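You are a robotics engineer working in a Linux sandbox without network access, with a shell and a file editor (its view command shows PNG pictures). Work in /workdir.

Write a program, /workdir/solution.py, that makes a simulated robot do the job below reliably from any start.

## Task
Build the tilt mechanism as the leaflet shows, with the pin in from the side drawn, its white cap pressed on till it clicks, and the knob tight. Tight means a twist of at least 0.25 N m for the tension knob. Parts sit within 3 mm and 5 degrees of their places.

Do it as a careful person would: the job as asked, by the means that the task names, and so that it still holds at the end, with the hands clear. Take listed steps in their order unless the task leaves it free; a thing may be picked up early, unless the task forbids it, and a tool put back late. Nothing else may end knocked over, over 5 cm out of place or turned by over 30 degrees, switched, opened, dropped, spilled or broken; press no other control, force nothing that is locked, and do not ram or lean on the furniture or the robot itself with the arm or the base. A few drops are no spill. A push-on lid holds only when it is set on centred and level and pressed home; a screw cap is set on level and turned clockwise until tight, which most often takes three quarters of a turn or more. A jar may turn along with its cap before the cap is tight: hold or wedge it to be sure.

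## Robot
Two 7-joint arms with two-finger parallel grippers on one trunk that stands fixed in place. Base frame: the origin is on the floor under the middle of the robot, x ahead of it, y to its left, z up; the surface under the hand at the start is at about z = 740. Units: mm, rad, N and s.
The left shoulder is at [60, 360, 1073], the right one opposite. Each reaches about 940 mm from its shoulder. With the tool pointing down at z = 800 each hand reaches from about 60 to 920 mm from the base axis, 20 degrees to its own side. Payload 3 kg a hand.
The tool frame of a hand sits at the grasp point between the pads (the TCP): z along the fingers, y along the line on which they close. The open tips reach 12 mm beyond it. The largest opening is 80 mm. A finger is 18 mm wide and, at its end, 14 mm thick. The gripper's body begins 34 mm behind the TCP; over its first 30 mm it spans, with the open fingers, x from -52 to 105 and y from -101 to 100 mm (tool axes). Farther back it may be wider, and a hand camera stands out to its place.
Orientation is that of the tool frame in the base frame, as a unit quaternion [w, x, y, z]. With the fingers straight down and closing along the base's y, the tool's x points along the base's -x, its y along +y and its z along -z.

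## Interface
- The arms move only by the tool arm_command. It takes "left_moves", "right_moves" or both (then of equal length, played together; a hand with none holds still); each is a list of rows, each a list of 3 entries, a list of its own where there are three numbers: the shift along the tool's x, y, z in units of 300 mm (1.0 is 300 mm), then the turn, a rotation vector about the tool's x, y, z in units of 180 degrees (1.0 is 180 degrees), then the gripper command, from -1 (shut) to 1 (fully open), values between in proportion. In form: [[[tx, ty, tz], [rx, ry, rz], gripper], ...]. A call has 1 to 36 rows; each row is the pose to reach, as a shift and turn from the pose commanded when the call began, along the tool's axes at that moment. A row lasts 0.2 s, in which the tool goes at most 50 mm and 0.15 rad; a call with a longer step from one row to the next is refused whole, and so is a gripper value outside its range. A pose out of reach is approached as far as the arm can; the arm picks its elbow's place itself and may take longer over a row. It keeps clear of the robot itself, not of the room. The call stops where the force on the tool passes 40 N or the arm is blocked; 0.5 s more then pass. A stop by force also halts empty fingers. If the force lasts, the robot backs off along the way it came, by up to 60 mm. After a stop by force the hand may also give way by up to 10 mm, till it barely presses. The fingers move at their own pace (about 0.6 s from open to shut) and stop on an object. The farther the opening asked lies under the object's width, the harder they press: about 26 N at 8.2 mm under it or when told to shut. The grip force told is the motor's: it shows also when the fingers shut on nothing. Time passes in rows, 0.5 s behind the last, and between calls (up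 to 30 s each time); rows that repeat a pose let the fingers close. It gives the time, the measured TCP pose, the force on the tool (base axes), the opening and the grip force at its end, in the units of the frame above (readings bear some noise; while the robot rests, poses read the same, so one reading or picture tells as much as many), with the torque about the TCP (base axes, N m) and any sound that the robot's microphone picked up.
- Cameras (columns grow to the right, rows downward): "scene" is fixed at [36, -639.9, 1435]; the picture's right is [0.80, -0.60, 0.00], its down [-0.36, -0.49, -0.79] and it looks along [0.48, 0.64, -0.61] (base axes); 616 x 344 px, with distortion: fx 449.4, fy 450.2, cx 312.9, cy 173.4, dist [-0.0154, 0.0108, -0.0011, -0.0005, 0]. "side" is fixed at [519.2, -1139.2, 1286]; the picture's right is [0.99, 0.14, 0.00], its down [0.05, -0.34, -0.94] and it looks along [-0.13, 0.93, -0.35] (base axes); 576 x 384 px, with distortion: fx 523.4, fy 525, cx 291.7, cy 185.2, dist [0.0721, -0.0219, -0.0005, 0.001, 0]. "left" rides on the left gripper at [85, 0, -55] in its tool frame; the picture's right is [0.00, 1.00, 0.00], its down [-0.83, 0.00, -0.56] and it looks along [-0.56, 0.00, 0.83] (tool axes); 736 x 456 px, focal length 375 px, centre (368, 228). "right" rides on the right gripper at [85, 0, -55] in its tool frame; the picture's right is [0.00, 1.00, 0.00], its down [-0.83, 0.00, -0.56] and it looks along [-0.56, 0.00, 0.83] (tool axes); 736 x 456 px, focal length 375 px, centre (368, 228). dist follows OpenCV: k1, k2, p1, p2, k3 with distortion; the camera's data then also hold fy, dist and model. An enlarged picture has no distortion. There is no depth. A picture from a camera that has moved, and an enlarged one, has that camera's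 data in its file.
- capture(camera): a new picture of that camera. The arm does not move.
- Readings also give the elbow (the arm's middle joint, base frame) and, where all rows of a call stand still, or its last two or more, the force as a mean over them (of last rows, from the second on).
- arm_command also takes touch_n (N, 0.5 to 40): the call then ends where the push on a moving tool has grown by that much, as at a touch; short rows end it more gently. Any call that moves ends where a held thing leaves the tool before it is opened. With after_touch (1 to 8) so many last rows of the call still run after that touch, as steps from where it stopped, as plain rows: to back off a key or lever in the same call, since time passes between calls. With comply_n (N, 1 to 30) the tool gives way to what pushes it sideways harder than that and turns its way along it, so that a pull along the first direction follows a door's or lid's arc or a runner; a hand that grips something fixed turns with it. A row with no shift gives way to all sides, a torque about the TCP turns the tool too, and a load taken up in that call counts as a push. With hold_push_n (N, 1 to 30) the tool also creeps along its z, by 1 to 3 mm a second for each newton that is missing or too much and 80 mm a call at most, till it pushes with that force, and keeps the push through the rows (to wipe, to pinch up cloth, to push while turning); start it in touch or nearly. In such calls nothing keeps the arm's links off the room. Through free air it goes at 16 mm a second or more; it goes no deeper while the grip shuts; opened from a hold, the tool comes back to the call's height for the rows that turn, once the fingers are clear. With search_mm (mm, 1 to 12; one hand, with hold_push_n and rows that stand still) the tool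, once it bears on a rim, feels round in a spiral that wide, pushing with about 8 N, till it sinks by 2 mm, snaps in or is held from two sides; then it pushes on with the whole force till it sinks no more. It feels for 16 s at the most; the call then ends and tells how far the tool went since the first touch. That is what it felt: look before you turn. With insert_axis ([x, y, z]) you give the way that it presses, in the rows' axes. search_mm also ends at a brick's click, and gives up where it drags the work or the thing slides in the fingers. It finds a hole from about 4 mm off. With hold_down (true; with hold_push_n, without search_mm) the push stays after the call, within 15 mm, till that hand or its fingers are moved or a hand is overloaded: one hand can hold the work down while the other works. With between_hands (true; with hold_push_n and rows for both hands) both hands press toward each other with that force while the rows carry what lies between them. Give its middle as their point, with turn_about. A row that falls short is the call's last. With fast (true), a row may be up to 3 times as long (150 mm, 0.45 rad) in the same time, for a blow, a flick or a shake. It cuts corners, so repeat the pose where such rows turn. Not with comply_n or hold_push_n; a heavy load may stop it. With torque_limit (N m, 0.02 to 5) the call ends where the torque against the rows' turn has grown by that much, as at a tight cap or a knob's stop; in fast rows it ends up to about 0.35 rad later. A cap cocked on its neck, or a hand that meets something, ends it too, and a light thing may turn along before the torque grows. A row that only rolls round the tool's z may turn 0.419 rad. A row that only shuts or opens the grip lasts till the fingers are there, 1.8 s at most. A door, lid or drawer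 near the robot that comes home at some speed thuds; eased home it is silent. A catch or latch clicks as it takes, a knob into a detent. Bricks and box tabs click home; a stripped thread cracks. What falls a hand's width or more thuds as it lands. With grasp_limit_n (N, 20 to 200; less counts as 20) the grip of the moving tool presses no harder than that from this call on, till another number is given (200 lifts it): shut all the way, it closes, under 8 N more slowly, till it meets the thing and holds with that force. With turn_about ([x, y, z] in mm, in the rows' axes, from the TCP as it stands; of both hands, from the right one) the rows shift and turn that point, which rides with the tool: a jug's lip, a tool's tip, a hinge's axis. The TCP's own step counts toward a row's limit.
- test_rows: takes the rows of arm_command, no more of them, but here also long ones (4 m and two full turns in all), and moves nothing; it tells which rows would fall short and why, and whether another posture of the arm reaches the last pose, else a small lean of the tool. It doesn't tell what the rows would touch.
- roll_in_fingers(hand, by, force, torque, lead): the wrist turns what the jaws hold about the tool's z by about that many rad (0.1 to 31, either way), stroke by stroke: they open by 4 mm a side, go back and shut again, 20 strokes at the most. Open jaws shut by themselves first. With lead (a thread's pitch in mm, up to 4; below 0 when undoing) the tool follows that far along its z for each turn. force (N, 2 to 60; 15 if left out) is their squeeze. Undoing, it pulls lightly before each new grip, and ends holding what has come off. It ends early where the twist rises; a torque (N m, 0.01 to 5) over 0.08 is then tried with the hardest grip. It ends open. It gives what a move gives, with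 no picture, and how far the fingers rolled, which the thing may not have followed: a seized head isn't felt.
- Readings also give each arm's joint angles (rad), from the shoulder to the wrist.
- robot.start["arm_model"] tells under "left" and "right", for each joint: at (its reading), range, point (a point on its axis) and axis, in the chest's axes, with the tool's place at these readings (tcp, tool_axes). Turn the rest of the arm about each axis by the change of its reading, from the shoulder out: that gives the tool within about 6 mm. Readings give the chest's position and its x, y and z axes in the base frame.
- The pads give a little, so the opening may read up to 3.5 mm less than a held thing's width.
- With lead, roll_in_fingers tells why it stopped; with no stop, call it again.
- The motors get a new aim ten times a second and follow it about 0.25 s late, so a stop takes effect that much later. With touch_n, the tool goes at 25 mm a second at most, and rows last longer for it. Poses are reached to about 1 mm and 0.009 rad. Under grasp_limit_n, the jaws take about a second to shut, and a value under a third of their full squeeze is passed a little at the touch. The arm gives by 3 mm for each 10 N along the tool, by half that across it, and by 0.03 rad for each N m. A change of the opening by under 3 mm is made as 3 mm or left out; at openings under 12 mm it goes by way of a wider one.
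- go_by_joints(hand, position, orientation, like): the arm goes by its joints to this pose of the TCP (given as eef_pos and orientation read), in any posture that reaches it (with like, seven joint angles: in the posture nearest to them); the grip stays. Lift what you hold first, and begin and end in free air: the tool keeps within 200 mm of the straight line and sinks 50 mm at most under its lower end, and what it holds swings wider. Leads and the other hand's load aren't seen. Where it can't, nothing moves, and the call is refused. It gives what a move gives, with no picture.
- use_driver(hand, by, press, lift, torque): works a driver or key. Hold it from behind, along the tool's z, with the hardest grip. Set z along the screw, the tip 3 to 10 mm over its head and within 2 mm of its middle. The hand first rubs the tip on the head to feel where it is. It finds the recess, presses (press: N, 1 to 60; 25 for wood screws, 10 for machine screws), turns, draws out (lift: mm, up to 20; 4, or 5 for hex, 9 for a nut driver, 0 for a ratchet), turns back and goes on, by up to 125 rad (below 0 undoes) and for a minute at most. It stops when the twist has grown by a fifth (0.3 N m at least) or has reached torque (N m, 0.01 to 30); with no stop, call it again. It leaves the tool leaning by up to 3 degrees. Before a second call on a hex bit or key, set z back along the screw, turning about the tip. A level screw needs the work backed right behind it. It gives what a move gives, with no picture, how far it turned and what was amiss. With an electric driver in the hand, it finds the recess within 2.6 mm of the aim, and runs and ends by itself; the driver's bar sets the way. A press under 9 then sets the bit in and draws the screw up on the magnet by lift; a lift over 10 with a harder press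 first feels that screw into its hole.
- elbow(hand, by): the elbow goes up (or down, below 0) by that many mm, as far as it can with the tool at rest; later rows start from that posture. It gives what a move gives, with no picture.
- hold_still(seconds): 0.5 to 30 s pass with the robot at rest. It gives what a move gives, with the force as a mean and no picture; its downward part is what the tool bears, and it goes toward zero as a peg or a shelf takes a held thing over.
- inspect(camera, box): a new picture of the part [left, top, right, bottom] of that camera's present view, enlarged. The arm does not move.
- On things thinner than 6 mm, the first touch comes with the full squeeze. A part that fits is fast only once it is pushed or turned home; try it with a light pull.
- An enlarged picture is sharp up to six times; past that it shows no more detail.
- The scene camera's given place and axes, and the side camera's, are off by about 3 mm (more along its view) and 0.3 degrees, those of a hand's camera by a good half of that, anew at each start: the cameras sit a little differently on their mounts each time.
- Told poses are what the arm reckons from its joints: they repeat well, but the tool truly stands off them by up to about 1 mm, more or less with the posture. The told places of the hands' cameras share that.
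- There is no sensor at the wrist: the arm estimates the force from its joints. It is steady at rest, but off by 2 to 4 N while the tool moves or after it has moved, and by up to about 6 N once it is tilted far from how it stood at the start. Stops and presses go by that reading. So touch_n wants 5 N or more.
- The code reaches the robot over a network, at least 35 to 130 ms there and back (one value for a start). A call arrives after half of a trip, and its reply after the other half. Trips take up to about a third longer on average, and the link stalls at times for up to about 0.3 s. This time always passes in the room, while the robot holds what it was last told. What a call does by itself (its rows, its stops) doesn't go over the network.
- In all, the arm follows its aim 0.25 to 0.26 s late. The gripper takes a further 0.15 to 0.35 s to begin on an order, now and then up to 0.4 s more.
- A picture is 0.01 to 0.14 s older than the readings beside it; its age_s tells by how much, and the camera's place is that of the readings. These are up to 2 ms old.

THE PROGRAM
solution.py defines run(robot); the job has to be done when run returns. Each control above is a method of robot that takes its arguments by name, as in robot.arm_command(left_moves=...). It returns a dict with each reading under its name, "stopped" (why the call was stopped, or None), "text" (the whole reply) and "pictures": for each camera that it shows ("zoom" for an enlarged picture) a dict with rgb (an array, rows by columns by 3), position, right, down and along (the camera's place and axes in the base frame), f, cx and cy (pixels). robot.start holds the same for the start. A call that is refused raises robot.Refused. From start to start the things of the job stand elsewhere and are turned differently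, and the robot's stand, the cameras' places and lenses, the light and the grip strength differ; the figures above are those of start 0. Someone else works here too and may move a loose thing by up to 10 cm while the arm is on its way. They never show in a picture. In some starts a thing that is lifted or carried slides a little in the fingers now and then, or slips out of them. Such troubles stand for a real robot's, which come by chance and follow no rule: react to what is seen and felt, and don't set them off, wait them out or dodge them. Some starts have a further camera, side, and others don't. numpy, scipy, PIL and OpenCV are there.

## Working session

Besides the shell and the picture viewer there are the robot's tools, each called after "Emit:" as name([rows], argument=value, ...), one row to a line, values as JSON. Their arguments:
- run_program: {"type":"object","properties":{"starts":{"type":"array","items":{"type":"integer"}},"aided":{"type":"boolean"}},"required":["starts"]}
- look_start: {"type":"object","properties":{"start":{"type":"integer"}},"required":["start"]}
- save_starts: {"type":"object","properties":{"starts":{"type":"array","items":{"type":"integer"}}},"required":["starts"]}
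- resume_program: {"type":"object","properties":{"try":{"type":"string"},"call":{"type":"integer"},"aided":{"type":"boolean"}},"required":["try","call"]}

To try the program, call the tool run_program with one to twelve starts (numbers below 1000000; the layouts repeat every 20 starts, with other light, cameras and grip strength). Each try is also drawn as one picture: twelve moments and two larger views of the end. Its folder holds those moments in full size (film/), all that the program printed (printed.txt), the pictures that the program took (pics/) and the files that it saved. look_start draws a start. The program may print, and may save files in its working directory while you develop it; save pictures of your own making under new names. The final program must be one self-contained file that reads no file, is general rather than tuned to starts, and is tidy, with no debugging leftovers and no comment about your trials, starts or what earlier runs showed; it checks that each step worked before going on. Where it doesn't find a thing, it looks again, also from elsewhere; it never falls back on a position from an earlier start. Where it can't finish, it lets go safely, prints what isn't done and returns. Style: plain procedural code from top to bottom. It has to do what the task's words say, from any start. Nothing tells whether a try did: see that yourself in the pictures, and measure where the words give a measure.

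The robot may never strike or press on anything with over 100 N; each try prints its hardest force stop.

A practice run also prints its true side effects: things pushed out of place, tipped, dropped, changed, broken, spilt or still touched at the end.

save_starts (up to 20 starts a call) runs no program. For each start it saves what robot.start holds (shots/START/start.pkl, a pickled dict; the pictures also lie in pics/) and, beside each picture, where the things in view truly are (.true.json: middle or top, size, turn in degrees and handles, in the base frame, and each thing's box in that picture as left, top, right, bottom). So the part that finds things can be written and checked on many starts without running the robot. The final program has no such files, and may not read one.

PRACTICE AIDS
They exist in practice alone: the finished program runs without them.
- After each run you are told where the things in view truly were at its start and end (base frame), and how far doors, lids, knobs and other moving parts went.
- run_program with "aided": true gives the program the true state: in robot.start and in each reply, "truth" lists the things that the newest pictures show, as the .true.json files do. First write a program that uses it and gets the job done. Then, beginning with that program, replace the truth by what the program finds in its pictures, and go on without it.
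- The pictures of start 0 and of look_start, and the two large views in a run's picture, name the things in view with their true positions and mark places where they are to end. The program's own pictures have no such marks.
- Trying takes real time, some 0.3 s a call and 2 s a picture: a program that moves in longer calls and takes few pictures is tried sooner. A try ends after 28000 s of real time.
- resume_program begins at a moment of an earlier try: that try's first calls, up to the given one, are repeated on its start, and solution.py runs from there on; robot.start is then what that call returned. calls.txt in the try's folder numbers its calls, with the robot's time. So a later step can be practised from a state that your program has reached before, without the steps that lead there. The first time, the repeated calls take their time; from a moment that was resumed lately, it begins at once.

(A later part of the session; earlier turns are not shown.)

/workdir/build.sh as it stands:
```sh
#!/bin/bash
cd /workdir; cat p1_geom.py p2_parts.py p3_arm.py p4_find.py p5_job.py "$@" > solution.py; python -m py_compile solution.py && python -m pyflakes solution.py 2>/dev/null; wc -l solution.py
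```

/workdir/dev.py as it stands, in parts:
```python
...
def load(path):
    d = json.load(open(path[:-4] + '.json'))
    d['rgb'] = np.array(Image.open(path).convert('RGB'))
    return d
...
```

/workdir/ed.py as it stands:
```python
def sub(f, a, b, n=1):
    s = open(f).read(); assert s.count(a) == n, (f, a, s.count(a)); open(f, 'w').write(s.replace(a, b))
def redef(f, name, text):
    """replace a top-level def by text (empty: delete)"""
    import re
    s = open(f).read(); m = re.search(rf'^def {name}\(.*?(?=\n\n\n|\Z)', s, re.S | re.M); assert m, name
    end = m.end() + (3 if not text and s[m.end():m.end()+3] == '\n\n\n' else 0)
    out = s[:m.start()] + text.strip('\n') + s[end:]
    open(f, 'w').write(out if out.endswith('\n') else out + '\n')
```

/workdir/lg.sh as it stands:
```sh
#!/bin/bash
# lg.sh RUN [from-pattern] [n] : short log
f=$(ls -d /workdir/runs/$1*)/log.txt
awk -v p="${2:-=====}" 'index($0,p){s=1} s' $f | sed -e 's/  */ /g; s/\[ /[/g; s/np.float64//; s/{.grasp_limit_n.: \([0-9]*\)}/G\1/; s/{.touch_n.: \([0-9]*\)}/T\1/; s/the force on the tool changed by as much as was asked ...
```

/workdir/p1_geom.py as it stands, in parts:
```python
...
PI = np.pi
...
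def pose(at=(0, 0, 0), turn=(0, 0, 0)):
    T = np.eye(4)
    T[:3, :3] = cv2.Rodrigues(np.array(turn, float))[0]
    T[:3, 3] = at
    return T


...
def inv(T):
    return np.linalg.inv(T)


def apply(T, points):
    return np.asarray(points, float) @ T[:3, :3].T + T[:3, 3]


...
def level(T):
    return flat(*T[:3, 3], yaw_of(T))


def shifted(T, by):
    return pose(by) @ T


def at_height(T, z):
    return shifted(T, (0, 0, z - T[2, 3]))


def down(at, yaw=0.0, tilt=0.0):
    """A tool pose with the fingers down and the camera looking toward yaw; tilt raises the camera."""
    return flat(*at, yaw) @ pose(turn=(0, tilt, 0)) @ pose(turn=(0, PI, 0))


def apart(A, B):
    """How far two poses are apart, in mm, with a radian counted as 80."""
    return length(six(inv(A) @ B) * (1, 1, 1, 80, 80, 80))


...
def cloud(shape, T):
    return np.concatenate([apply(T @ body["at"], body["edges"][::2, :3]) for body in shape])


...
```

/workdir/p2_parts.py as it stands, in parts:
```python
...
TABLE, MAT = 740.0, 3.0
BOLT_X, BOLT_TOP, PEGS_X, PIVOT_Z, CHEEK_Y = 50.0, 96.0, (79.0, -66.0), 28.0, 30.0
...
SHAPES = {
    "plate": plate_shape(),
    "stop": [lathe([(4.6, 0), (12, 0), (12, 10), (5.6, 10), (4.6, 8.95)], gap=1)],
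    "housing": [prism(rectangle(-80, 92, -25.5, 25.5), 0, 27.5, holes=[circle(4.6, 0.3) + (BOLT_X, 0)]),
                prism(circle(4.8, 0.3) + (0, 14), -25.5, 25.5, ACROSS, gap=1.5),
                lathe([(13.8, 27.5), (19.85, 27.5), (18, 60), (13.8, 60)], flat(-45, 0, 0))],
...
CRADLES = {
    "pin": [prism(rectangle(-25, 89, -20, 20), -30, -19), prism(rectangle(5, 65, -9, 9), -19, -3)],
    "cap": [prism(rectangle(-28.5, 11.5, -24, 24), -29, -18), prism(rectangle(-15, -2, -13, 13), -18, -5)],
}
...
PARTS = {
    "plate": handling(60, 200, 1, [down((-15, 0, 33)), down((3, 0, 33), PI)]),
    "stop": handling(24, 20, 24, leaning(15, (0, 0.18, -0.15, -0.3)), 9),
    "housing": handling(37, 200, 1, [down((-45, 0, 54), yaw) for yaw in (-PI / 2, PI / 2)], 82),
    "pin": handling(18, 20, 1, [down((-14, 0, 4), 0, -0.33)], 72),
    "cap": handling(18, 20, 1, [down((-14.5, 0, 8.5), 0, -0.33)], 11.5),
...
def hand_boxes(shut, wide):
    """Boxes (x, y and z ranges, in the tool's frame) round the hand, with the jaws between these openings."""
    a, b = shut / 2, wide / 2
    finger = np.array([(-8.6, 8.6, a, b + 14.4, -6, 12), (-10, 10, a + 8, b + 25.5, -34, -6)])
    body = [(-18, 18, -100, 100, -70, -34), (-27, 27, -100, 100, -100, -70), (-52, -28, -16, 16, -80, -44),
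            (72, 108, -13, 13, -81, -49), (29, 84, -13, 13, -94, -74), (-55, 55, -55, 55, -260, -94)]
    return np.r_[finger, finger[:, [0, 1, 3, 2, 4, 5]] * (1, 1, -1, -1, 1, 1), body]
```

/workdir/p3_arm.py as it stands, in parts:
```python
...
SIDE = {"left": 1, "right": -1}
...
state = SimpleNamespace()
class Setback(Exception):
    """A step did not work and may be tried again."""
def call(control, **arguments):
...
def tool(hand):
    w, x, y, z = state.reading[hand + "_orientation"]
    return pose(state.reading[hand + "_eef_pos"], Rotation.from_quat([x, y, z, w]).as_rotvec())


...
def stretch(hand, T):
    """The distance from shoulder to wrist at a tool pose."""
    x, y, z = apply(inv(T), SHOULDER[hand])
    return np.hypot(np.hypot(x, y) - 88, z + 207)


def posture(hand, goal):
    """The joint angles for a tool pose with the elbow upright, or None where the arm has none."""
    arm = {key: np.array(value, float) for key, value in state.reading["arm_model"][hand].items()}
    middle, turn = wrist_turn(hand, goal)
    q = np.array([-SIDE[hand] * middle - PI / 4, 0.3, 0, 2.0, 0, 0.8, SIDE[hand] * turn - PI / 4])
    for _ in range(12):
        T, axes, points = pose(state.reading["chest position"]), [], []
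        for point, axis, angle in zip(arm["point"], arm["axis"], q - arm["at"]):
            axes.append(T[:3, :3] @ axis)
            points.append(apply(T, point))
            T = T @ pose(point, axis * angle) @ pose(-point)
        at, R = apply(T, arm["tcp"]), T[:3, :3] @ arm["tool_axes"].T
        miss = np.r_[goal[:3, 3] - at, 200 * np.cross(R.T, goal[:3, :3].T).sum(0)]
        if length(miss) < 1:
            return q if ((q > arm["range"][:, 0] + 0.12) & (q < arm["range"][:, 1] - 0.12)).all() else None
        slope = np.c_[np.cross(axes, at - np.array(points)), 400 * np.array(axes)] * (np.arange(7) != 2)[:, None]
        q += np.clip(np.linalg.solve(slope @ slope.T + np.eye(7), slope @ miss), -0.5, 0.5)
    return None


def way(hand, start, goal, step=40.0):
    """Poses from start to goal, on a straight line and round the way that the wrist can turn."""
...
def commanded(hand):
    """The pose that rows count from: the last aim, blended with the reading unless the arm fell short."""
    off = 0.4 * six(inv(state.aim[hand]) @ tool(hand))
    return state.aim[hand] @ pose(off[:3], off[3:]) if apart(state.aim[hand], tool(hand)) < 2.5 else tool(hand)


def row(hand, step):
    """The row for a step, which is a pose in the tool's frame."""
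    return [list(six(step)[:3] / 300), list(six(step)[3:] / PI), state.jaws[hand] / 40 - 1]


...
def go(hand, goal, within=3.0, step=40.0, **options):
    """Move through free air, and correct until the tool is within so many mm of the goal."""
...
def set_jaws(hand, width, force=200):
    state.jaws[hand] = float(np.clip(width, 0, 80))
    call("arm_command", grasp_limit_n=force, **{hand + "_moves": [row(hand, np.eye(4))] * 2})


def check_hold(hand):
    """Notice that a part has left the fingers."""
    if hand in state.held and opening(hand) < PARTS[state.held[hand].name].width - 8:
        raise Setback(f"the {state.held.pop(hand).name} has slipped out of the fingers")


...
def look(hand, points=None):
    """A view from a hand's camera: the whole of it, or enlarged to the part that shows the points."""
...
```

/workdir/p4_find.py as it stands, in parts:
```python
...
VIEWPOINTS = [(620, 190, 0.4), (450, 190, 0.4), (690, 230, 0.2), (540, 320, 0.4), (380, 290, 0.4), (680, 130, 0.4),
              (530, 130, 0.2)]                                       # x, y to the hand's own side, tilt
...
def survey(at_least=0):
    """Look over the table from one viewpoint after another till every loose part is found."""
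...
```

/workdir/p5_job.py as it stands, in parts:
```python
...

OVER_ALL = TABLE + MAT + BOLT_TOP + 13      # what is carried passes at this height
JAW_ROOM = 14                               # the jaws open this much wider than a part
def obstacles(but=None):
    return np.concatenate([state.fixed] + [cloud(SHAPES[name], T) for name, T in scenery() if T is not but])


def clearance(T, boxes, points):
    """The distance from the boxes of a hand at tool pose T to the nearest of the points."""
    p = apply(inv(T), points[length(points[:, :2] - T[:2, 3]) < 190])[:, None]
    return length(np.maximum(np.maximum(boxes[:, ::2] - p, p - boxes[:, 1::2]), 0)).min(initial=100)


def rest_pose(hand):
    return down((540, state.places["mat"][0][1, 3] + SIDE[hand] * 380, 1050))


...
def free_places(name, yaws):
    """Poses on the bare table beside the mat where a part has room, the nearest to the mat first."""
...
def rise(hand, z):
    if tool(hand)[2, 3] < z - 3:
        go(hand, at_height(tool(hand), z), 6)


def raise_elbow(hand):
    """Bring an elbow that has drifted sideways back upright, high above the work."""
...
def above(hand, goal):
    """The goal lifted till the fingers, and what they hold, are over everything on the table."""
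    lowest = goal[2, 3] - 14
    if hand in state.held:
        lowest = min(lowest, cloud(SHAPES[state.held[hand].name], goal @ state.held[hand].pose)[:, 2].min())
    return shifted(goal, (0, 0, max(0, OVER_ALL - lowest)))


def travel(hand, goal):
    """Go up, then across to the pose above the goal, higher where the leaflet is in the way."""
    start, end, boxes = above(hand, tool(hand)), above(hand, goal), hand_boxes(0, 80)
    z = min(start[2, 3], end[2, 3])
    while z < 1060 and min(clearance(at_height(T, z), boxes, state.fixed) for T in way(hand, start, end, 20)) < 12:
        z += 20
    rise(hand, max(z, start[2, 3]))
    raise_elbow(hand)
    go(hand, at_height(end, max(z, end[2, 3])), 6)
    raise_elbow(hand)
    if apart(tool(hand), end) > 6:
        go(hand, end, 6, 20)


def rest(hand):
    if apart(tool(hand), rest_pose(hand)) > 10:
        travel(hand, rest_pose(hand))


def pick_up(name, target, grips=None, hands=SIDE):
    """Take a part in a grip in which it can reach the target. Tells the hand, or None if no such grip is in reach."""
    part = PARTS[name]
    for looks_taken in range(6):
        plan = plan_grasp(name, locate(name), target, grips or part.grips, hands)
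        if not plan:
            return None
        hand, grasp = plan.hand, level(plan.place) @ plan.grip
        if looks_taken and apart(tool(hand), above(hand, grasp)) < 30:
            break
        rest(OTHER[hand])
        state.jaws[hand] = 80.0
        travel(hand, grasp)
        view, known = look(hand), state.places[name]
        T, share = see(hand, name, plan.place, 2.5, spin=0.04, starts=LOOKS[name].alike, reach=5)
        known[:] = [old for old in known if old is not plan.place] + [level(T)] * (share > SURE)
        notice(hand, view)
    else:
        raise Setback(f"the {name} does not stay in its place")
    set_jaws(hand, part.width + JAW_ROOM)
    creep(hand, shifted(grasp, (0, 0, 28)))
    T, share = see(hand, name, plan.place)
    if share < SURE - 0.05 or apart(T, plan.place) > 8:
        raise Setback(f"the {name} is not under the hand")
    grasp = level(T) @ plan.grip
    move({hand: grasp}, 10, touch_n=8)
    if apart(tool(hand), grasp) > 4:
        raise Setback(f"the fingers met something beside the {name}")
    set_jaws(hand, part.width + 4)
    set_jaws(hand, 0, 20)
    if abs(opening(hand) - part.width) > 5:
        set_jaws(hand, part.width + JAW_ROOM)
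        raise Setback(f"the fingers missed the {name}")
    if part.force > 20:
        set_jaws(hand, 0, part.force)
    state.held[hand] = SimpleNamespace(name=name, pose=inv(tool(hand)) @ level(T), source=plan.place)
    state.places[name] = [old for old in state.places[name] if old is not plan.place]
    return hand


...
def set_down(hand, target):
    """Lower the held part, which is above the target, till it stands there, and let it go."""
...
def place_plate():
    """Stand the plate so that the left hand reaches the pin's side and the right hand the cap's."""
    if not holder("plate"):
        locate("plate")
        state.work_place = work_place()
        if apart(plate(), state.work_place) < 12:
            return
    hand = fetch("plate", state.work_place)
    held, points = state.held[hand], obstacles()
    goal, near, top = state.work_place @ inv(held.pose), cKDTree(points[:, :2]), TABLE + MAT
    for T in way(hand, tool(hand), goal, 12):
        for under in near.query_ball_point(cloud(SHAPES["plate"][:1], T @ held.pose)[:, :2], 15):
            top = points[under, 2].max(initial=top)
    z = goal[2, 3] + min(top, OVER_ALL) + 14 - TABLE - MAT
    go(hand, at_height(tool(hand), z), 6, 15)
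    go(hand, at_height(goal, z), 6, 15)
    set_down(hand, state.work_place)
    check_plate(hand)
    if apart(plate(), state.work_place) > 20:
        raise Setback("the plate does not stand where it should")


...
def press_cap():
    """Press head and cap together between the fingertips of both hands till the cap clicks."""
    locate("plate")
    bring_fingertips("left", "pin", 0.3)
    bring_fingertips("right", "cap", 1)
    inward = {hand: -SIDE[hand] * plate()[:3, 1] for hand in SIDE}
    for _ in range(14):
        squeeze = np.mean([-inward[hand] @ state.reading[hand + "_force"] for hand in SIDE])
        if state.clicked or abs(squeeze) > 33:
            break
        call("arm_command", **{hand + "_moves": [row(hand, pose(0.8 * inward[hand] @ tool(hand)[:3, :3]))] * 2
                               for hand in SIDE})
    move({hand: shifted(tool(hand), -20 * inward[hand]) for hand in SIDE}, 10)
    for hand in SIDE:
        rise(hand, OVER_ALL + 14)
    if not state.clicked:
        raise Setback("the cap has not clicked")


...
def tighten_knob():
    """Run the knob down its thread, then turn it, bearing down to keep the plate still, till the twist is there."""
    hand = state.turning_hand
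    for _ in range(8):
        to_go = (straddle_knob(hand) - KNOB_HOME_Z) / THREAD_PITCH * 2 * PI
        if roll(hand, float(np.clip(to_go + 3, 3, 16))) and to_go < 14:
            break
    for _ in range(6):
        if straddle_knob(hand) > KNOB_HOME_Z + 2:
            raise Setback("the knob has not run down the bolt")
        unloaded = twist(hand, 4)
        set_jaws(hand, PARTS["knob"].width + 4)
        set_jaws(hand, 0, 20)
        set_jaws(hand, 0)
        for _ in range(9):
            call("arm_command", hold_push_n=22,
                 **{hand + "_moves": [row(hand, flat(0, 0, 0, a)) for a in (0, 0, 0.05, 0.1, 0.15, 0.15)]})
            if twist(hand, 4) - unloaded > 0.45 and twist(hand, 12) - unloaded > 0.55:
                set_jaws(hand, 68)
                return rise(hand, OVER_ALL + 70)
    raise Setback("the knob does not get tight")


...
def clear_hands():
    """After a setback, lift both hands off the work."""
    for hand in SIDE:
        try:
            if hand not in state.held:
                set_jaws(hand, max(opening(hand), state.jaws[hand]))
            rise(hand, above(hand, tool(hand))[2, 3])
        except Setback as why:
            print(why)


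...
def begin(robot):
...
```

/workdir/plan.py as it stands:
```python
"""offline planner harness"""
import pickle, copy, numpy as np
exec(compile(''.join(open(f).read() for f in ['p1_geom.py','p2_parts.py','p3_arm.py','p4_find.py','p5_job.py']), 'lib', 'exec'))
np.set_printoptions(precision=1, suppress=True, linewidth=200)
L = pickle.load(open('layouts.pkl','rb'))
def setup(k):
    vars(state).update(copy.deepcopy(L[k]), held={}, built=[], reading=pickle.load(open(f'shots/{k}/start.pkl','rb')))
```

```bash
cd /workdir
cat > t14.py <<'E'
from plan import *
np.set_printoptions(precision=2)
setup(6)
print(np.array(state.reading['arm_model']['right']['range']).T)
import inspect
src = open('p3_arm.py').read()
exec(src[src.index('def posture'):src.index('def way')].replace('return q if ((q > arm["range"][:, 0] + 0.12) & (q < arm["range"][:, 1] - 0.12)).all() else None', 'return q').replace('def posture', 'def post'))
T = state.places['cap'][0] @ PARTS['cap'].grips[0]
for up in (0, 50, 90, 110): print(up, post('right', shifted(T,(0,0,up))), stretch('right', shifted(T,(0,0,up))))
E
python t14.py; ./lg.sh 025_start100 "===== the housing" 12
```

```text
[[-2.86 -1.73 -2.86  0.1  -2.86 -0.58 -3.65]
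 [ 2.86  1.73  2.86  3.04  2.86  3.12  2.08]]
0 [ 0.44  0.2   0.    2.79  1.55  0.3  -2.66] 236.16395251786236
50 [ 0.42 -0.03  0.    2.91  1.19  0.33 -2.3 ] 219.34700226741225
90 [ 0.36 -0.22  0.    2.97  0.88  0.41 -2.02] 213.24708425967395
110 [ 0.34 -0.31  0.    2.99  0.75  0.47 -1.91] 212.88153748184575
===== the housing after call 137
 plan housing None
 plan housing ('left', (2.3), array([309., 40., 740.]), 'gap 59.5', 'tilt 0.00')
 plan housing ('left', (1.06), array([410.48, 205.79, 739.83]), 'gap 66.2', 'tilt 0.00')
 [138 t=134] l 2 [460.1 73. 865.8] yaw -75 F [-0.2 1.2 1.9] o 79.9 g 0.1 
 [139 t=136] l 4 [453.4 219. 866.4] yaw -73 F [0.9 -0.5 0.3] o 79.9 g 0.0 
 see 055 l housing 0.84 [0.84, 0.52] at [410.26 206.17 739.46] yaw -163.2 moved [0.1 -0.43 -0.37 -0. -0.1 0.02] 
 plan housing ('left', (1.07), array([410.26, 206.17, 739.46]), 'gap 65.6', 'tilt 0.00')
 [142 t=138] l 2 [453.4 218.7 866.3] yaw -73 F [0.9 -0.3 0.3] o 51.2 g 0.0 G200 
 [143 t=140] l 3 [453. 218.9 821.8] yaw -73 F [0.5 -0.8 1.3] o 51.2 g 0.1 T12 
 see 056 l housing 0.77 at [410.35 206.1 739.9 ] yaw -163.3 moved [-0.07 0.09 0.44 0.01 -0.09 -0.02] 
 [145 t=142] l 3 [453.9 219. 794.2] yaw -73 F [-0.5 0.1 1.6] o 51.2 g 0.1 T8 
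```

```bash
cd /workdir && python - <<'E'
from ed import *
# ---- arm
sub('p3_arm.py', '''            return q if ((q > arm["range"][:, 0] + 0.12) & (q < arm["range"][:, 1] - 0.12)).all() else None
''', '''            spare = np.minimum(q - arm["range"][:, 0], arm["range"][:, 1] - q)
            return q if (spare > (0.12, 0.12, 0.12, 0.03, 0.12, 0.12, 0.12)).all() else None
''')
redef('p3_arm.py', 'move', '''
def follow(ways, **options):
    """Take one hand or both through their lists of poses. Tells why the move was cut short, or None."""
    count = max(map(len, ways.values()))
    for first in range(0, count, 14):
        rows = {}
        for hand, poses in ways.items():
            start, poses = commanded(hand), (poses + poses[-1:] * count)[first:min(first + 14, count)]
            if apart(start, poses[0]) > 65:
                return "out of reach"
            rows[hand + "_moves"], state.aim[hand] = [row(hand, inv(start) @ T) for T in poses], poses[-1]
        stopped = call("arm_command", **rows, **options)["stopped"]
        for hand in ways:
            check_hold(hand)
        if stopped:
            return stopped
    return None


def move(goals, step=40.0, **options):
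    """Move one hand or both straight to their goals. Tells why the move was cut short, or None."""
    return follow({hand: way(hand, commanded(hand), goal, step) for hand, goal in goals.items()}, **options)
''')
# ---- job
sub('p5_job.py', '''OVER_ALL = TABLE + MAT + BOLT_TOP + 13      # what is carried passes at this height''', '''OVER_ALL = TABLE + MAT + BOLT_TOP + 27      # at this height an empty hand is clear of every part''')
redef('p5_job.py', 'above', '''
def clear_height(hand, T, points):
    """The least height at which the hand passes a pose: over everything if it is empty, else low over what is there."""
    bodies, z = [(np.eye(4), hand_boxes(0, 80))], OVER_ALL
    if hand in state.held:
        held = state.held[hand]
        outline = cloud(SHAPES[held.name], np.eye(4))
        bodies.append((held.pose, np.c_[outline.min(0), outline.max(0)].reshape(1, 6)))
        z = T[2, 3] + TABLE + 22 - min(lowest(T), apply(T @ held.pose, outline)[:, 2].min())
    while z < 1060 and min(clearance(at_height(T, z) @ at, boxes, points) for at, boxes in bodies) < 12:
        z += 6
    return z
''')
redef('p5_job.py', 'travel', '''
def travel(hand, goal):
    """Go across to the goal, or to the least clear height above it, rising where something is in the way."""
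    raise_elbow(hand)
    points, poses = obstacles(), [tool(hand)] + way(hand, tool(hand), goal, 22 if hand in state.held else 36)
    z = np.array([clear_height(hand, T, points) for T in poses])
    end = at_height(goal, max(z[-1], goal[2, 3]))
    z[0], z[-1] = max(z[0], tool(hand)[2, 3]), end[2, 3]
    z = np.max([z, np.r_[z[1:], 0], np.r_[0, z[:-1]]], 0)
    z = np.minimum(np.maximum.accumulate(z), np.maximum.accumulate(z[::-1])[::-1])
    z = [np.max(z - 24 * np.abs(np.arange(len(z)) - k)) for k in range(len(z))]
    rise(hand, z[0])
    stopped = follow({hand: [at_height(T, height) for T, height in zip(poses[1:], z[1:])]})
    if stopped:
        raise Setback(f"the {hand} hand was stopped on its way: {stopped}")
    raise_elbow(hand)
    if apart(tool(hand), end) > 6:
        go(hand, end, 6, 20)
''')
sub('p5_job.py', '''def rest_pose(hand):''', '''def lowest(T):
    """The height of the lowest corner of a hand at tool pose T."""
    return T[2, 3] + (hand_boxes(0, 80).reshape(-1, 3, 2) * T[2, :3, None]).min(2).sum(1).min()


def rest_pose(hand):''')
sub('p5_job.py', 'apart(tool(hand), above(hand, grasp)) < 30', 'apart(tool(hand), at_height(grasp, tool(hand)[2, 3])) < 30')
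sub('p5_job.py', 'rise(hand, above(hand, tool(hand))[2, 3])', 'rise(hand, clear_height(hand, tool(hand), obstacles()))')
sub('p5_job.py', 'rise(hand, OVER_ALL + 14)', 'rise(hand, OVER_ALL)')
sub('p5_job.py', 'rise(hand, OVER_ALL + 70)', 'rise(hand, OVER_ALL + 56)')
sub('p5_job.py', '''    grasp = level(T) @ plan.grip
    move({hand: grasp}, 10, touch_n=8)
    if apart(tool(hand), grasp) > 4:
        raise Setback(f"the fingers met something beside the {name}")
    set_jaws(hand, part.width + 4)
''', '''    grasp = level(T) @ plan.grip
    if name in CRADLES:
        set_jaws(hand, part.width + 4)      # the fingers pass over the lugs of a cradle, not beside them
    move({hand: grasp}, 10, touch_n=8)
    if apart(tool(hand), grasp) > 4:
        raise Setback(f"the fingers met something beside the {name}")
    set_jaws(hand, part.width + 4)
''')
s = open('p5_job.py').read()
i, j = s.index('    held, points = state.held[hand], obstacles()\n    goal, near'), s.index('    set_down(hand, state.work_place)')
s = s[:i] + '    travel(hand, state.work_place @ inv(state.held[hand].pose))\n' + s[j:]
open('p5_job.py', 'w').write(s)
E
cat > exp_drop.py <<'E'


def run(robot):
    import pickle
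    begin(robot)
    survey(3)
    mode = int(round(robot.start["left_eef_pos"][0])) % 3
    mode = {0: 0}.get(-1, MODES[str(np.round(state.places["pin"][0][:2, 3] / 50).astype(int))])
    rec = []
    for name in ("cap", "spring", "knob", "cover", "cup", "stop", "pin"):
        try:
            grips = PARTS[name].grips[:1] if name in CRADLES else [PARTS[name].grips[0] @ pose(turn=(0, -0.4, 0))]
            spot = next(T for T in free_places(name, [0]) if T[0, 3] > state.places["mat"][0][0, 3] - 140)
            hand = pick_up(name, None, grips)
            start = tool(hand)
            yaw = np.arctan2(-start[0, 1], start[1, 1])
            if mode == 0:
                # let go in mid carry, low
                travel(hand, start)
                poses = way(hand, tool(hand), shifted(tool(hand), (state.places["mat"][0] - tool(hand))[:3, 3] * (0.3, 0.3, 0)), 20)
                rows = [row(hand, inv(tool(hand)) @ T) for T in poses]
                for r in rows:
                    r[2] = (PARTS[name].width + 10) / 40 - 1
                del state.held[hand]
                state.jaws[hand] = PARTS[name].width + 10
                call("arm_command", **{hand + "_moves": rows})
            else:
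                travel(hand, at_height(start, 900))
                tilt = (1.15, 1.9)[mode - 1] + (0.3 if name == "cap" else 0)
                goal = down((*start[:2, 3], 900), -SIDE[hand] * PI / 2 + PI * (mode == 2 or 1) * 0 + PI, 0)
                goal = down((*(start[:2, 3] + (0, -SIDE[hand] * 50 * (name in CRADLES)) + (50 * (name in CRADLES), 0)), 900), PI if 0 else yaw, min(tilt, 1.5) if name != "pin" else -0.33)
                move({hand: goal})
                move({hand: at_height(tool(hand), tool(hand)[2, 3] + TABLE + (45 if mode == 2 else 25) - lowest(tool(hand)))}, 20, touch_n=15)
                del state.held[hand]
                set_jaws(hand, 80)
                go(hand, at_height(tool(hand), 930), 10)
                go(hand, down(tool(hand)[:3, 3], yaw), 10)
            rise(hand, 950)
        except Setback as why:
            print(name, why)
    seen = {}
    for x, y, tilt in VIEWPOINTS[:2]:
        for hand in SIDE:
            rise(hand, 1060)
        move({hand: down((x, SIDE[hand] * y, 1060), 0, tilt) for hand in SIDE})
        for hand in SIDE:
            view = look(hand)
            truth = state.reading["truth"]
            r = dict(view=view, hand=hand, truth=truth, zooms=[], grey=state.grey[hand])
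            for t in truth:
                if t["name"] not in ("leaflet", "masking tape", "folding rule", "seat plate", "rocker housing") and (t["centre"][1] > state.places["mat"][0][1, 3]) == (hand == "left"):
                    z = look(hand, np.array(t["centre"]) + 50 * np.r_[np.eye(3), -np.eye(3)])
                    r["zooms"].append((t, z))
            for v in [view] + [z for _, z in r["zooms"]]:
                v["rgb"] = v["rgb"].astype(np.uint8); del v["soft"]
            rec.append(r)
    pickle.dump(dict(rec=rec, places=state.places), open("drops.pkl", "wb"))
E
python - <<'E'
import pickle, numpy as np
L = pickle.load(open('/workdir/layouts.pkl','rb'))
m = {str(np.round(L[k]['places']['pin'][0][:2,3]/50).astype(int)): i for i, k in enumerate((1, 3, 8))}
print(m, [L[k]['places']['pin'][0][:2,3]/50 for k in (1,3,8)])
open('/workdir/exp_drop.py','a').write(f"\n\nMODES = {m}\n")
E
./build.sh debug.py exp_drop.py
```

```text
{'[11  9]': 0, '[12  8]': 1, '[12  7]': 2} [array([10.9 ,  8.62]), array([11.9 ,  7.62]), array([11.9 ,  6.62])]
1443 solution.py
```

```bash
cd /workdir && ls && wc -l p*.py debug.py exp_drop.py && cat p1_geom.py
```

```text
__pycache__
body.py
build.sh
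debug.py
dev.py
ed.py
exp.py
exp_drop.py
layouts.pkl
lg.sh
lib.py
mklayouts.py
mkresume.sh
models0.py
montage.py
off.py
p1_geom.py
p2_parts.py
p3_arm.py
p4_find.py
p5_job.py
pics
plan.py
resume.py
runs
shots
show_truth.py
solution.py
start0
t1.py
t10.py
t11.py
t12.py
t13.py
t14.py
t2.py
t3.py
t4.py
t5.py
t6.py
t7.py
t8.py
t9.py
  273 p1_geom.py
  125 p2_parts.py
  179 p3_arm.py
  212 p4_find.py
  526 p5_job.py
    7 plan.py
   68 debug.py
   60 exp_drop.py
 1450 total
import re
from types import SimpleNamespace

import cv2
import numpy as np
from scipy.spatial import cKDTree
from scipy.spatial.transform import Rotation

PI = np.pi


# ---------------------------------------------------------------- poses (4 x 4, mm and rad)

def pose(at=(0, 0, 0), turn=(0, 0, 0)):
    T = np.eye(4)
    T[:3, :3] = cv2.Rodrigues(np.array(turn, float))[0]
    T[:3, 3] = at
    return T


def flat(x, y, z, yaw=0.0):
    return pose((x, y, z), (0, 0, yaw))


def inv(T):
    return np.linalg.inv(T)


def apply(T, points):
    return np.asarray(points, float) @ T[:3, :3].T + T[:3, 3]


def six(T):
    """Shift and rotation vector of a pose."""
    return np.r_[T[:3, 3], Rotation.from_matrix(T[:3, :3]).as_rotvec()]


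def yaw_of(T):
    return np.arctan2(T[1, 0], T[0, 0])


def level(T):
    return flat(*T[:3, 3], yaw_of(T))


def shifted(T, by):
    return pose(by) @ T


def at_height(T, z):
    return shifted(T, (0, 0, z - T[2, 3]))


def down(at, yaw=0.0, tilt=0.0):
    """A tool pose with the fingers down and the camera looking toward yaw; tilt raises the camera."""
    return flat(*at, yaw) @ pose(turn=(0, tilt, 0)) @ pose(turn=(0, PI, 0))


def apart(A, B):
    """How far two poses are apart, in mm, with a radian counted as 80."""
    return length(six(inv(A) @ B) * (1, 1, 1, 80, 80, 80))


def wrap(angle):
    return (angle + PI) % (2 * PI) - PI


def length(v):
    return np.linalg.norm(v, axis=-1)


# ---------------------------------------------------------------- shapes

def circle(r, gap=1.5):
    a = np.linspace(0, 2 * PI, max(16, int(2 * PI * r / gap)), endpoint=False)
    return r * np.c_[np.cos(a), np.sin(a)]


def rectangle(x0, x1, y0, y1):
    return [(x0, y0), (x1, y0), (x1, y1), (x0, y1)]


def rounded(corners, r):
    """A polygon with its corners rounded off."""
    corners, out = np.array(corners, float), []
    for a, b, c in zip(np.roll(corners, 1, 0), corners, np.roll(corners, -1, 0)):
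        u, v = (a - b) / length(a - b), (c - b) / length(c - b)
        cut = r / np.tan(np.arccos(u @ v) / 2)
        out += [b + cut * ((1 - t) ** 2 * u + t ** 2 * v) for t in np.linspace(0, 1, 7)]
    return np.array(out)


def trace(line, z, gap):
    """Evenly spaced points, each with its direction, along a closed line at height z."""
    line = np.r_[line, line[:1]]
    run = np.r_[0, np.cumsum(length(np.diff(line, axis=0)))]
    s = np.linspace(0, run[-1], max(16, int(run[-1] / gap)), endpoint=False) + gap / 2
    a, b = (np.c_[np.interp(t, run, line[:, 0]), np.interp(t, run, line[:, 1]), t * 0 + z] for t in (s, s + 0.01))
    return np.c_[a, (b - a) / np.maximum(length(b - a), 1e-9)[:, None]]


def solid(section, heights, edges, at):
    """A body for hiding tests: its section as a bitmap of 8 cells to the mm, a little shrunk."""
    low = section.min(0) - 1
    cells = np.zeros(((section.max(0) + 1 - low) * 8).astype(int)[::-1], np.uint8)
    cv2.fillPoly(cells, [np.round((section - low) * 8 * 16).astype(np.int32)], 1, shift=4)
    return dict(cells=cv2.erode(cells, np.ones((5, 5))), low=low, heights=heights, section=section,
                edges=np.concatenate(edges), at=at, back=inv(at))


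def prism(outline, z0, z1, at=np.eye(4), gap=2.0, holes=(), scales=(1, 1)):
    outline = np.array(outline, float)
    edges = [trace(line * scale, z, gap) for line in (outline, *holes) for z, scale in zip((z0, z1), scales)]
    if len(outline) <= 8:
        edges += [[[x, y, z, 0, 0, 1]] for x, y in outline for z in np.arange(z0 + gap / 2, z1, gap)]
    return solid(outline * min(scales), (z0, z1), edges, at)


def lathe(profile, at=np.eye(4), gap=1.5):
    """A turned body; the profile (radius, height) runs counterclockwise from its underside."""
    profile = np.array(profile, float)
    edges = [trace(circle(r, 0.3), z, gap) for r, z in profile if r > 0]
    body = solid(profile, None, edges, at)
    if profile[0, 0] == 0:
        body = solid(np.r_[profile, profile[::-1] * (-1, 1)], None, edges, at)
    return dict(body, profile=profile, gap=gap)


def coil(radius, wire, turns, heights):
    """A spring, whose wire is at these heights after these turns; a thin tube stands in for hiding tests."""
    t = np.arange(0, turns[-1], 0.02)
    line = np.c_[radius * np.cos(2 * PI * t), radius * np.sin(2 * PI * t), np.interp(t, turns, heights)]
    along = np.gradient(line, axis=0)
    rows = np.c_[line, along / length(along)[:, None]]
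    tube = rectangle(radius - wire / 2, radius + wire / 2, heights[0], heights[-1] - 1)
    return dict(solid(np.array(tube), None, [rows], np.eye(4)), wire=wire)


def outline_rows(body, eye):
    """The points and directions of a body's edges, and of the lines where it curves out of the eye's sight."""
    rows, side, away = [body["edges"]], np.arctan2(eye[1], eye[0]), length(eye[:2])
    if body["heights"]:
        return rows[0]
    if "wire" in body:
        out = np.cross(rows[0][:, 3:], eye - rows[0][:, :3])
        out = np.c_[out * body["wire"] / length(out)[:, None], out * 0]
        return np.r_[rows[0] + out, rows[0] - out]
    for (r0, z0), (r1, z1) in zip(body["profile"], body["profile"][1:]):
        if z1 - z0 < 2 or min(r0, r1) == 0:
            continue
        cosine = (r0 + (r1 - r0) / (z1 - z0) * (eye[2] - z0)) / max(away, 1e-6)
        if abs(cosine) < 1:
            t = np.arange(body["gap"] / 2, z1 - z0, body["gap"])[:, None] / (z1 - z0)
            for a in (side + np.arccos(cosine), side - np.arccos(cosine)):
                p, q = (np.array([r * np.cos(a), r * np.sin(a), z]) for r, z in ((r0, z0), (r1, z1)))
                rows.append(np.c_[p + t * (q - p), np.tile((q - p) / length(q - p), (len(t), 1))])
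    return np.concatenate(rows)


def cloud(shape, T):
    return np.concatenate([apply(T @ body["at"], body["edges"][::2, :3]) for body in shape])


def inside(shape, points):
    """Which of the points, given in the shape's frame, lie within it."""
    hit = np.zeros(len(points), bool)
    for body in shape:
        p = apply(body["back"], points)
        if body["heights"]:
            near = np.flatnonzero((p[:, 2] > body["heights"][0] + 0.15) & (p[:, 2] < body["heights"][1] - 0.15))
            q = p[near, :2]
        else:
            near, q = np.arange(len(p)), np.c_[np.hypot(p[:, 0], p[:, 1]), p[:, 2]]
        q = (q - body["low"]) * 8 + 0.5
        rows, cols = body["cells"].shape
        ok = (q[:, 0] > 0) & (q[:, 1] > 0) & (q[:, 0] < cols) & (q[:, 1] < rows)
        hit[near[ok]] |= body["cells"][q[ok, 1].astype(int), q[ok, 0].astype(int)] > 0
    return hit


# ---------------------------------------------------------------- fitting a shape to pictures

def project(view, points):
    p = apply(view["back"], points)
    return p[..., :2] / np.maximum(p[..., 2:], 1.0) * view["f"] + view["centre"]


def make_view(picture, shift=(0, 0, 0)):
    """A picture with its camera's pose, moved by shift."""
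    T = np.eye(4)
    T[:3, :3] = Rotation.from_matrix(np.array([picture[k] for k in ("right", "down", "along")]).T).as_matrix()
    T[:3, 3] = np.add(picture["position"], shift)
    rgb = np.asarray(picture["rgb"], np.float32)
    return dict(T=T, back=inv(T), f=picture["f"], centre=np.array([picture["cx"], picture["cy"]]) - 0.5,
                rgb=rgb, soft=cv2.GaussianBlur(rgb, (0, 0), 0.8), hand=[])


def visible_edges(view, shape, T, others=()):
    """The edge points of a shape at pose T that the view shows, in the shape's frame."""
    eye, rows = apply(inv(T), view["T"][:3, 3]), []
    for body in shape:
        e = outline_rows(body, apply(body["back"], eye))
        rows.append(np.c_[apply(body["at"], e[:, :3]), e[:, 3:] @ body["at"][:3, :3].T])
    rows = np.concatenate(rows)
    uv = project(view, apply(T, rows[:, :3]))
    rows = rows[((uv > 3) & (uv < np.array(view["rgb"].shape[1::-1]) - 4)).all(1)]
    ray = (eye - rows[:, :3]) / length(eye - rows[:, :3])[:, None]
    seen = np.abs((ray * rows[:, 3:]).sum(1)) < 0.97
    steps = np.r_[0.5, 1:40:1.2, 40:150:2.5]
    for thing, at in [(shape, T), *others]:
        k = np.flatnonzero(seen)
        path = rows[k, None, :3] + steps[:, None] * ray[k, None]
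        seen[k] = ~inside(thing, apply(inv(at) @ T, path.reshape(-1, 3))).reshape(len(k), len(steps)).any(1)
    for thing, at in view["hand"]:
        k = np.flatnonzero(seen)
        path = eye - np.minimum(np.arange(56, 220, 2.0), length(eye - rows[k, :3])[:, None])[..., None] * ray[k, None]
        seen[k] = ~inside(thing, apply(inv(at) @ T, path.reshape(-1, 3))).reshape(path.shape[:2]).any(1)
    return rows[seen]


def measure_edges(view, rows, T, reach):
    """For each edge point: how the pose moves it across the edge, and the offsets (mm) and
    weights of the strongest edges that the picture has within reach of it."""
    points = apply(T, rows[:, :3])
    uv = project(view, points)
    along = project(view, apply(T, rows[:, :3] + 0.1 * rows[:, 3:])) - uv
    along /= length(along)[:, None]
    across = along[:, ::-1] * (1, -1)
    scale = view["f"] / apply(view["back"], points)[:, 2]
    moves = [project(view, apply(T @ pose(d[:3], d[3:]), rows[:, :3])) - uv for d in np.eye(6) * 1e-3]
    slope = np.stack([(m * across).sum(1) for m in moves], 1) * 1e3 / scale[:, None]
    s = np.arange(-int(reach * np.median(scale)) - 4, int(reach * np.median(scale)) + 5)
    line = uv[:, None] + s[:, None] * across[:, None]
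    tone = sum(cv2.remap(view["soft"], (line + t * along[:, None]).astype(np.float32), None, cv2.INTER_LINEAR,
                         borderMode=cv2.BORDER_REPLICATE) for t in (-3, -1.5, 0, 1.5, 3)) / 5
    step = length(tone[:, 2:] - tone[:, :-2])
    a, b, c = step[:, :-2], step[:, 1:-1], step[:, 2:]
    contrast = b / (tone[:, 2:-2].mean(2) + 30)
    peak = np.where((b >= a) & (b > c), contrast, 0)
    best = np.argsort(-peak, 1)[:, :5]
    offset = s[2:-2] + 0.5 * (c - a) / np.maximum(2 * b - a - c, 1e-6)
    offset, peak = np.take_along_axis(offset, best, 1), np.take_along_axis(peak, best, 1)
    noise = np.clip(3 * np.median(contrast), 0.03, 0.1)
    weight = peak ** 4 / (peak ** 4 + noise ** 4) * np.sqrt(peak / np.maximum(peak[:, :1], 1e-6))
    return slope, np.where(peak > 0, offset, 0) / scale[:, None], weight, np.maximum(0.1, 0.6 / scale)


def fit(views, shape, guess, slack, others=(), reach=4.0):
    """The pose near the guess that lays the shape's edges on those of the views, and the share of
    its edges found there. slack: how far the guess may be off, along and about the shape's axes."""
    T, slack, share = guess, np.maximum(slack, 1e-5), 0.0
    for stage, span in enumerate((reach, max(reach / 2.5, 1.2), 1.0)):
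        found = [(view, visible_edges(view, shape, T, others)) for view in views]
        found = [measure_edges(view, rows, T, span) for view, rows in found if len(rows) > 10]
        if not found:
            return guess, 0.0
        slope, offset, weight, sharp = (np.concatenate(x) for x in zip(*found))
        off = six(inv(guess) @ T)
        spread = np.minimum(slack, span / 2 / np.maximum(np.abs(slope).max(0), 1e-6))
        tries = np.random.default_rng(stage).normal(size=(12 if stage == 0 else 3, 6)) * spread
        tries[0] = 0
        for blur in np.r_[np.geomspace(span / 3, 0.08, 12), 0, 0, 0]:
            width = np.maximum(blur, sharp)[:, None]
            miss = offset - (tries @ slope.T)[..., None]
            match = weight * np.exp(-0.5 * (miss / width) ** 2)
            pull = match / (match.sum(2, keepdims=True) + 0.1) / (4 * width ** 2)
            normal = np.einsum("kn,ni,nj->kij", pull.sum(2), slope, slope, optimize=True) + np.diag(slack ** -2.0)
            push = (pull * miss).sum(2) @ slope - (off + tries) / slack ** 2
            tries = tries + 1.3 * np.linalg.solve(normal, push[..., None])[..., 0]
        best = np.argmax(np.log(match.sum(2) + 0.1).sum(1) / 4 - 0.5 * (((off + tries) / slack) ** 2).sum(1))
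        T = T @ pose(tries[best, :3], tries[best, 3:])
        share = ((np.abs(miss[best]) < 2.5 * width) & (weight > 0.3)).any(1).sum() / max(len(weight), 50)
    return T, float(share)
```

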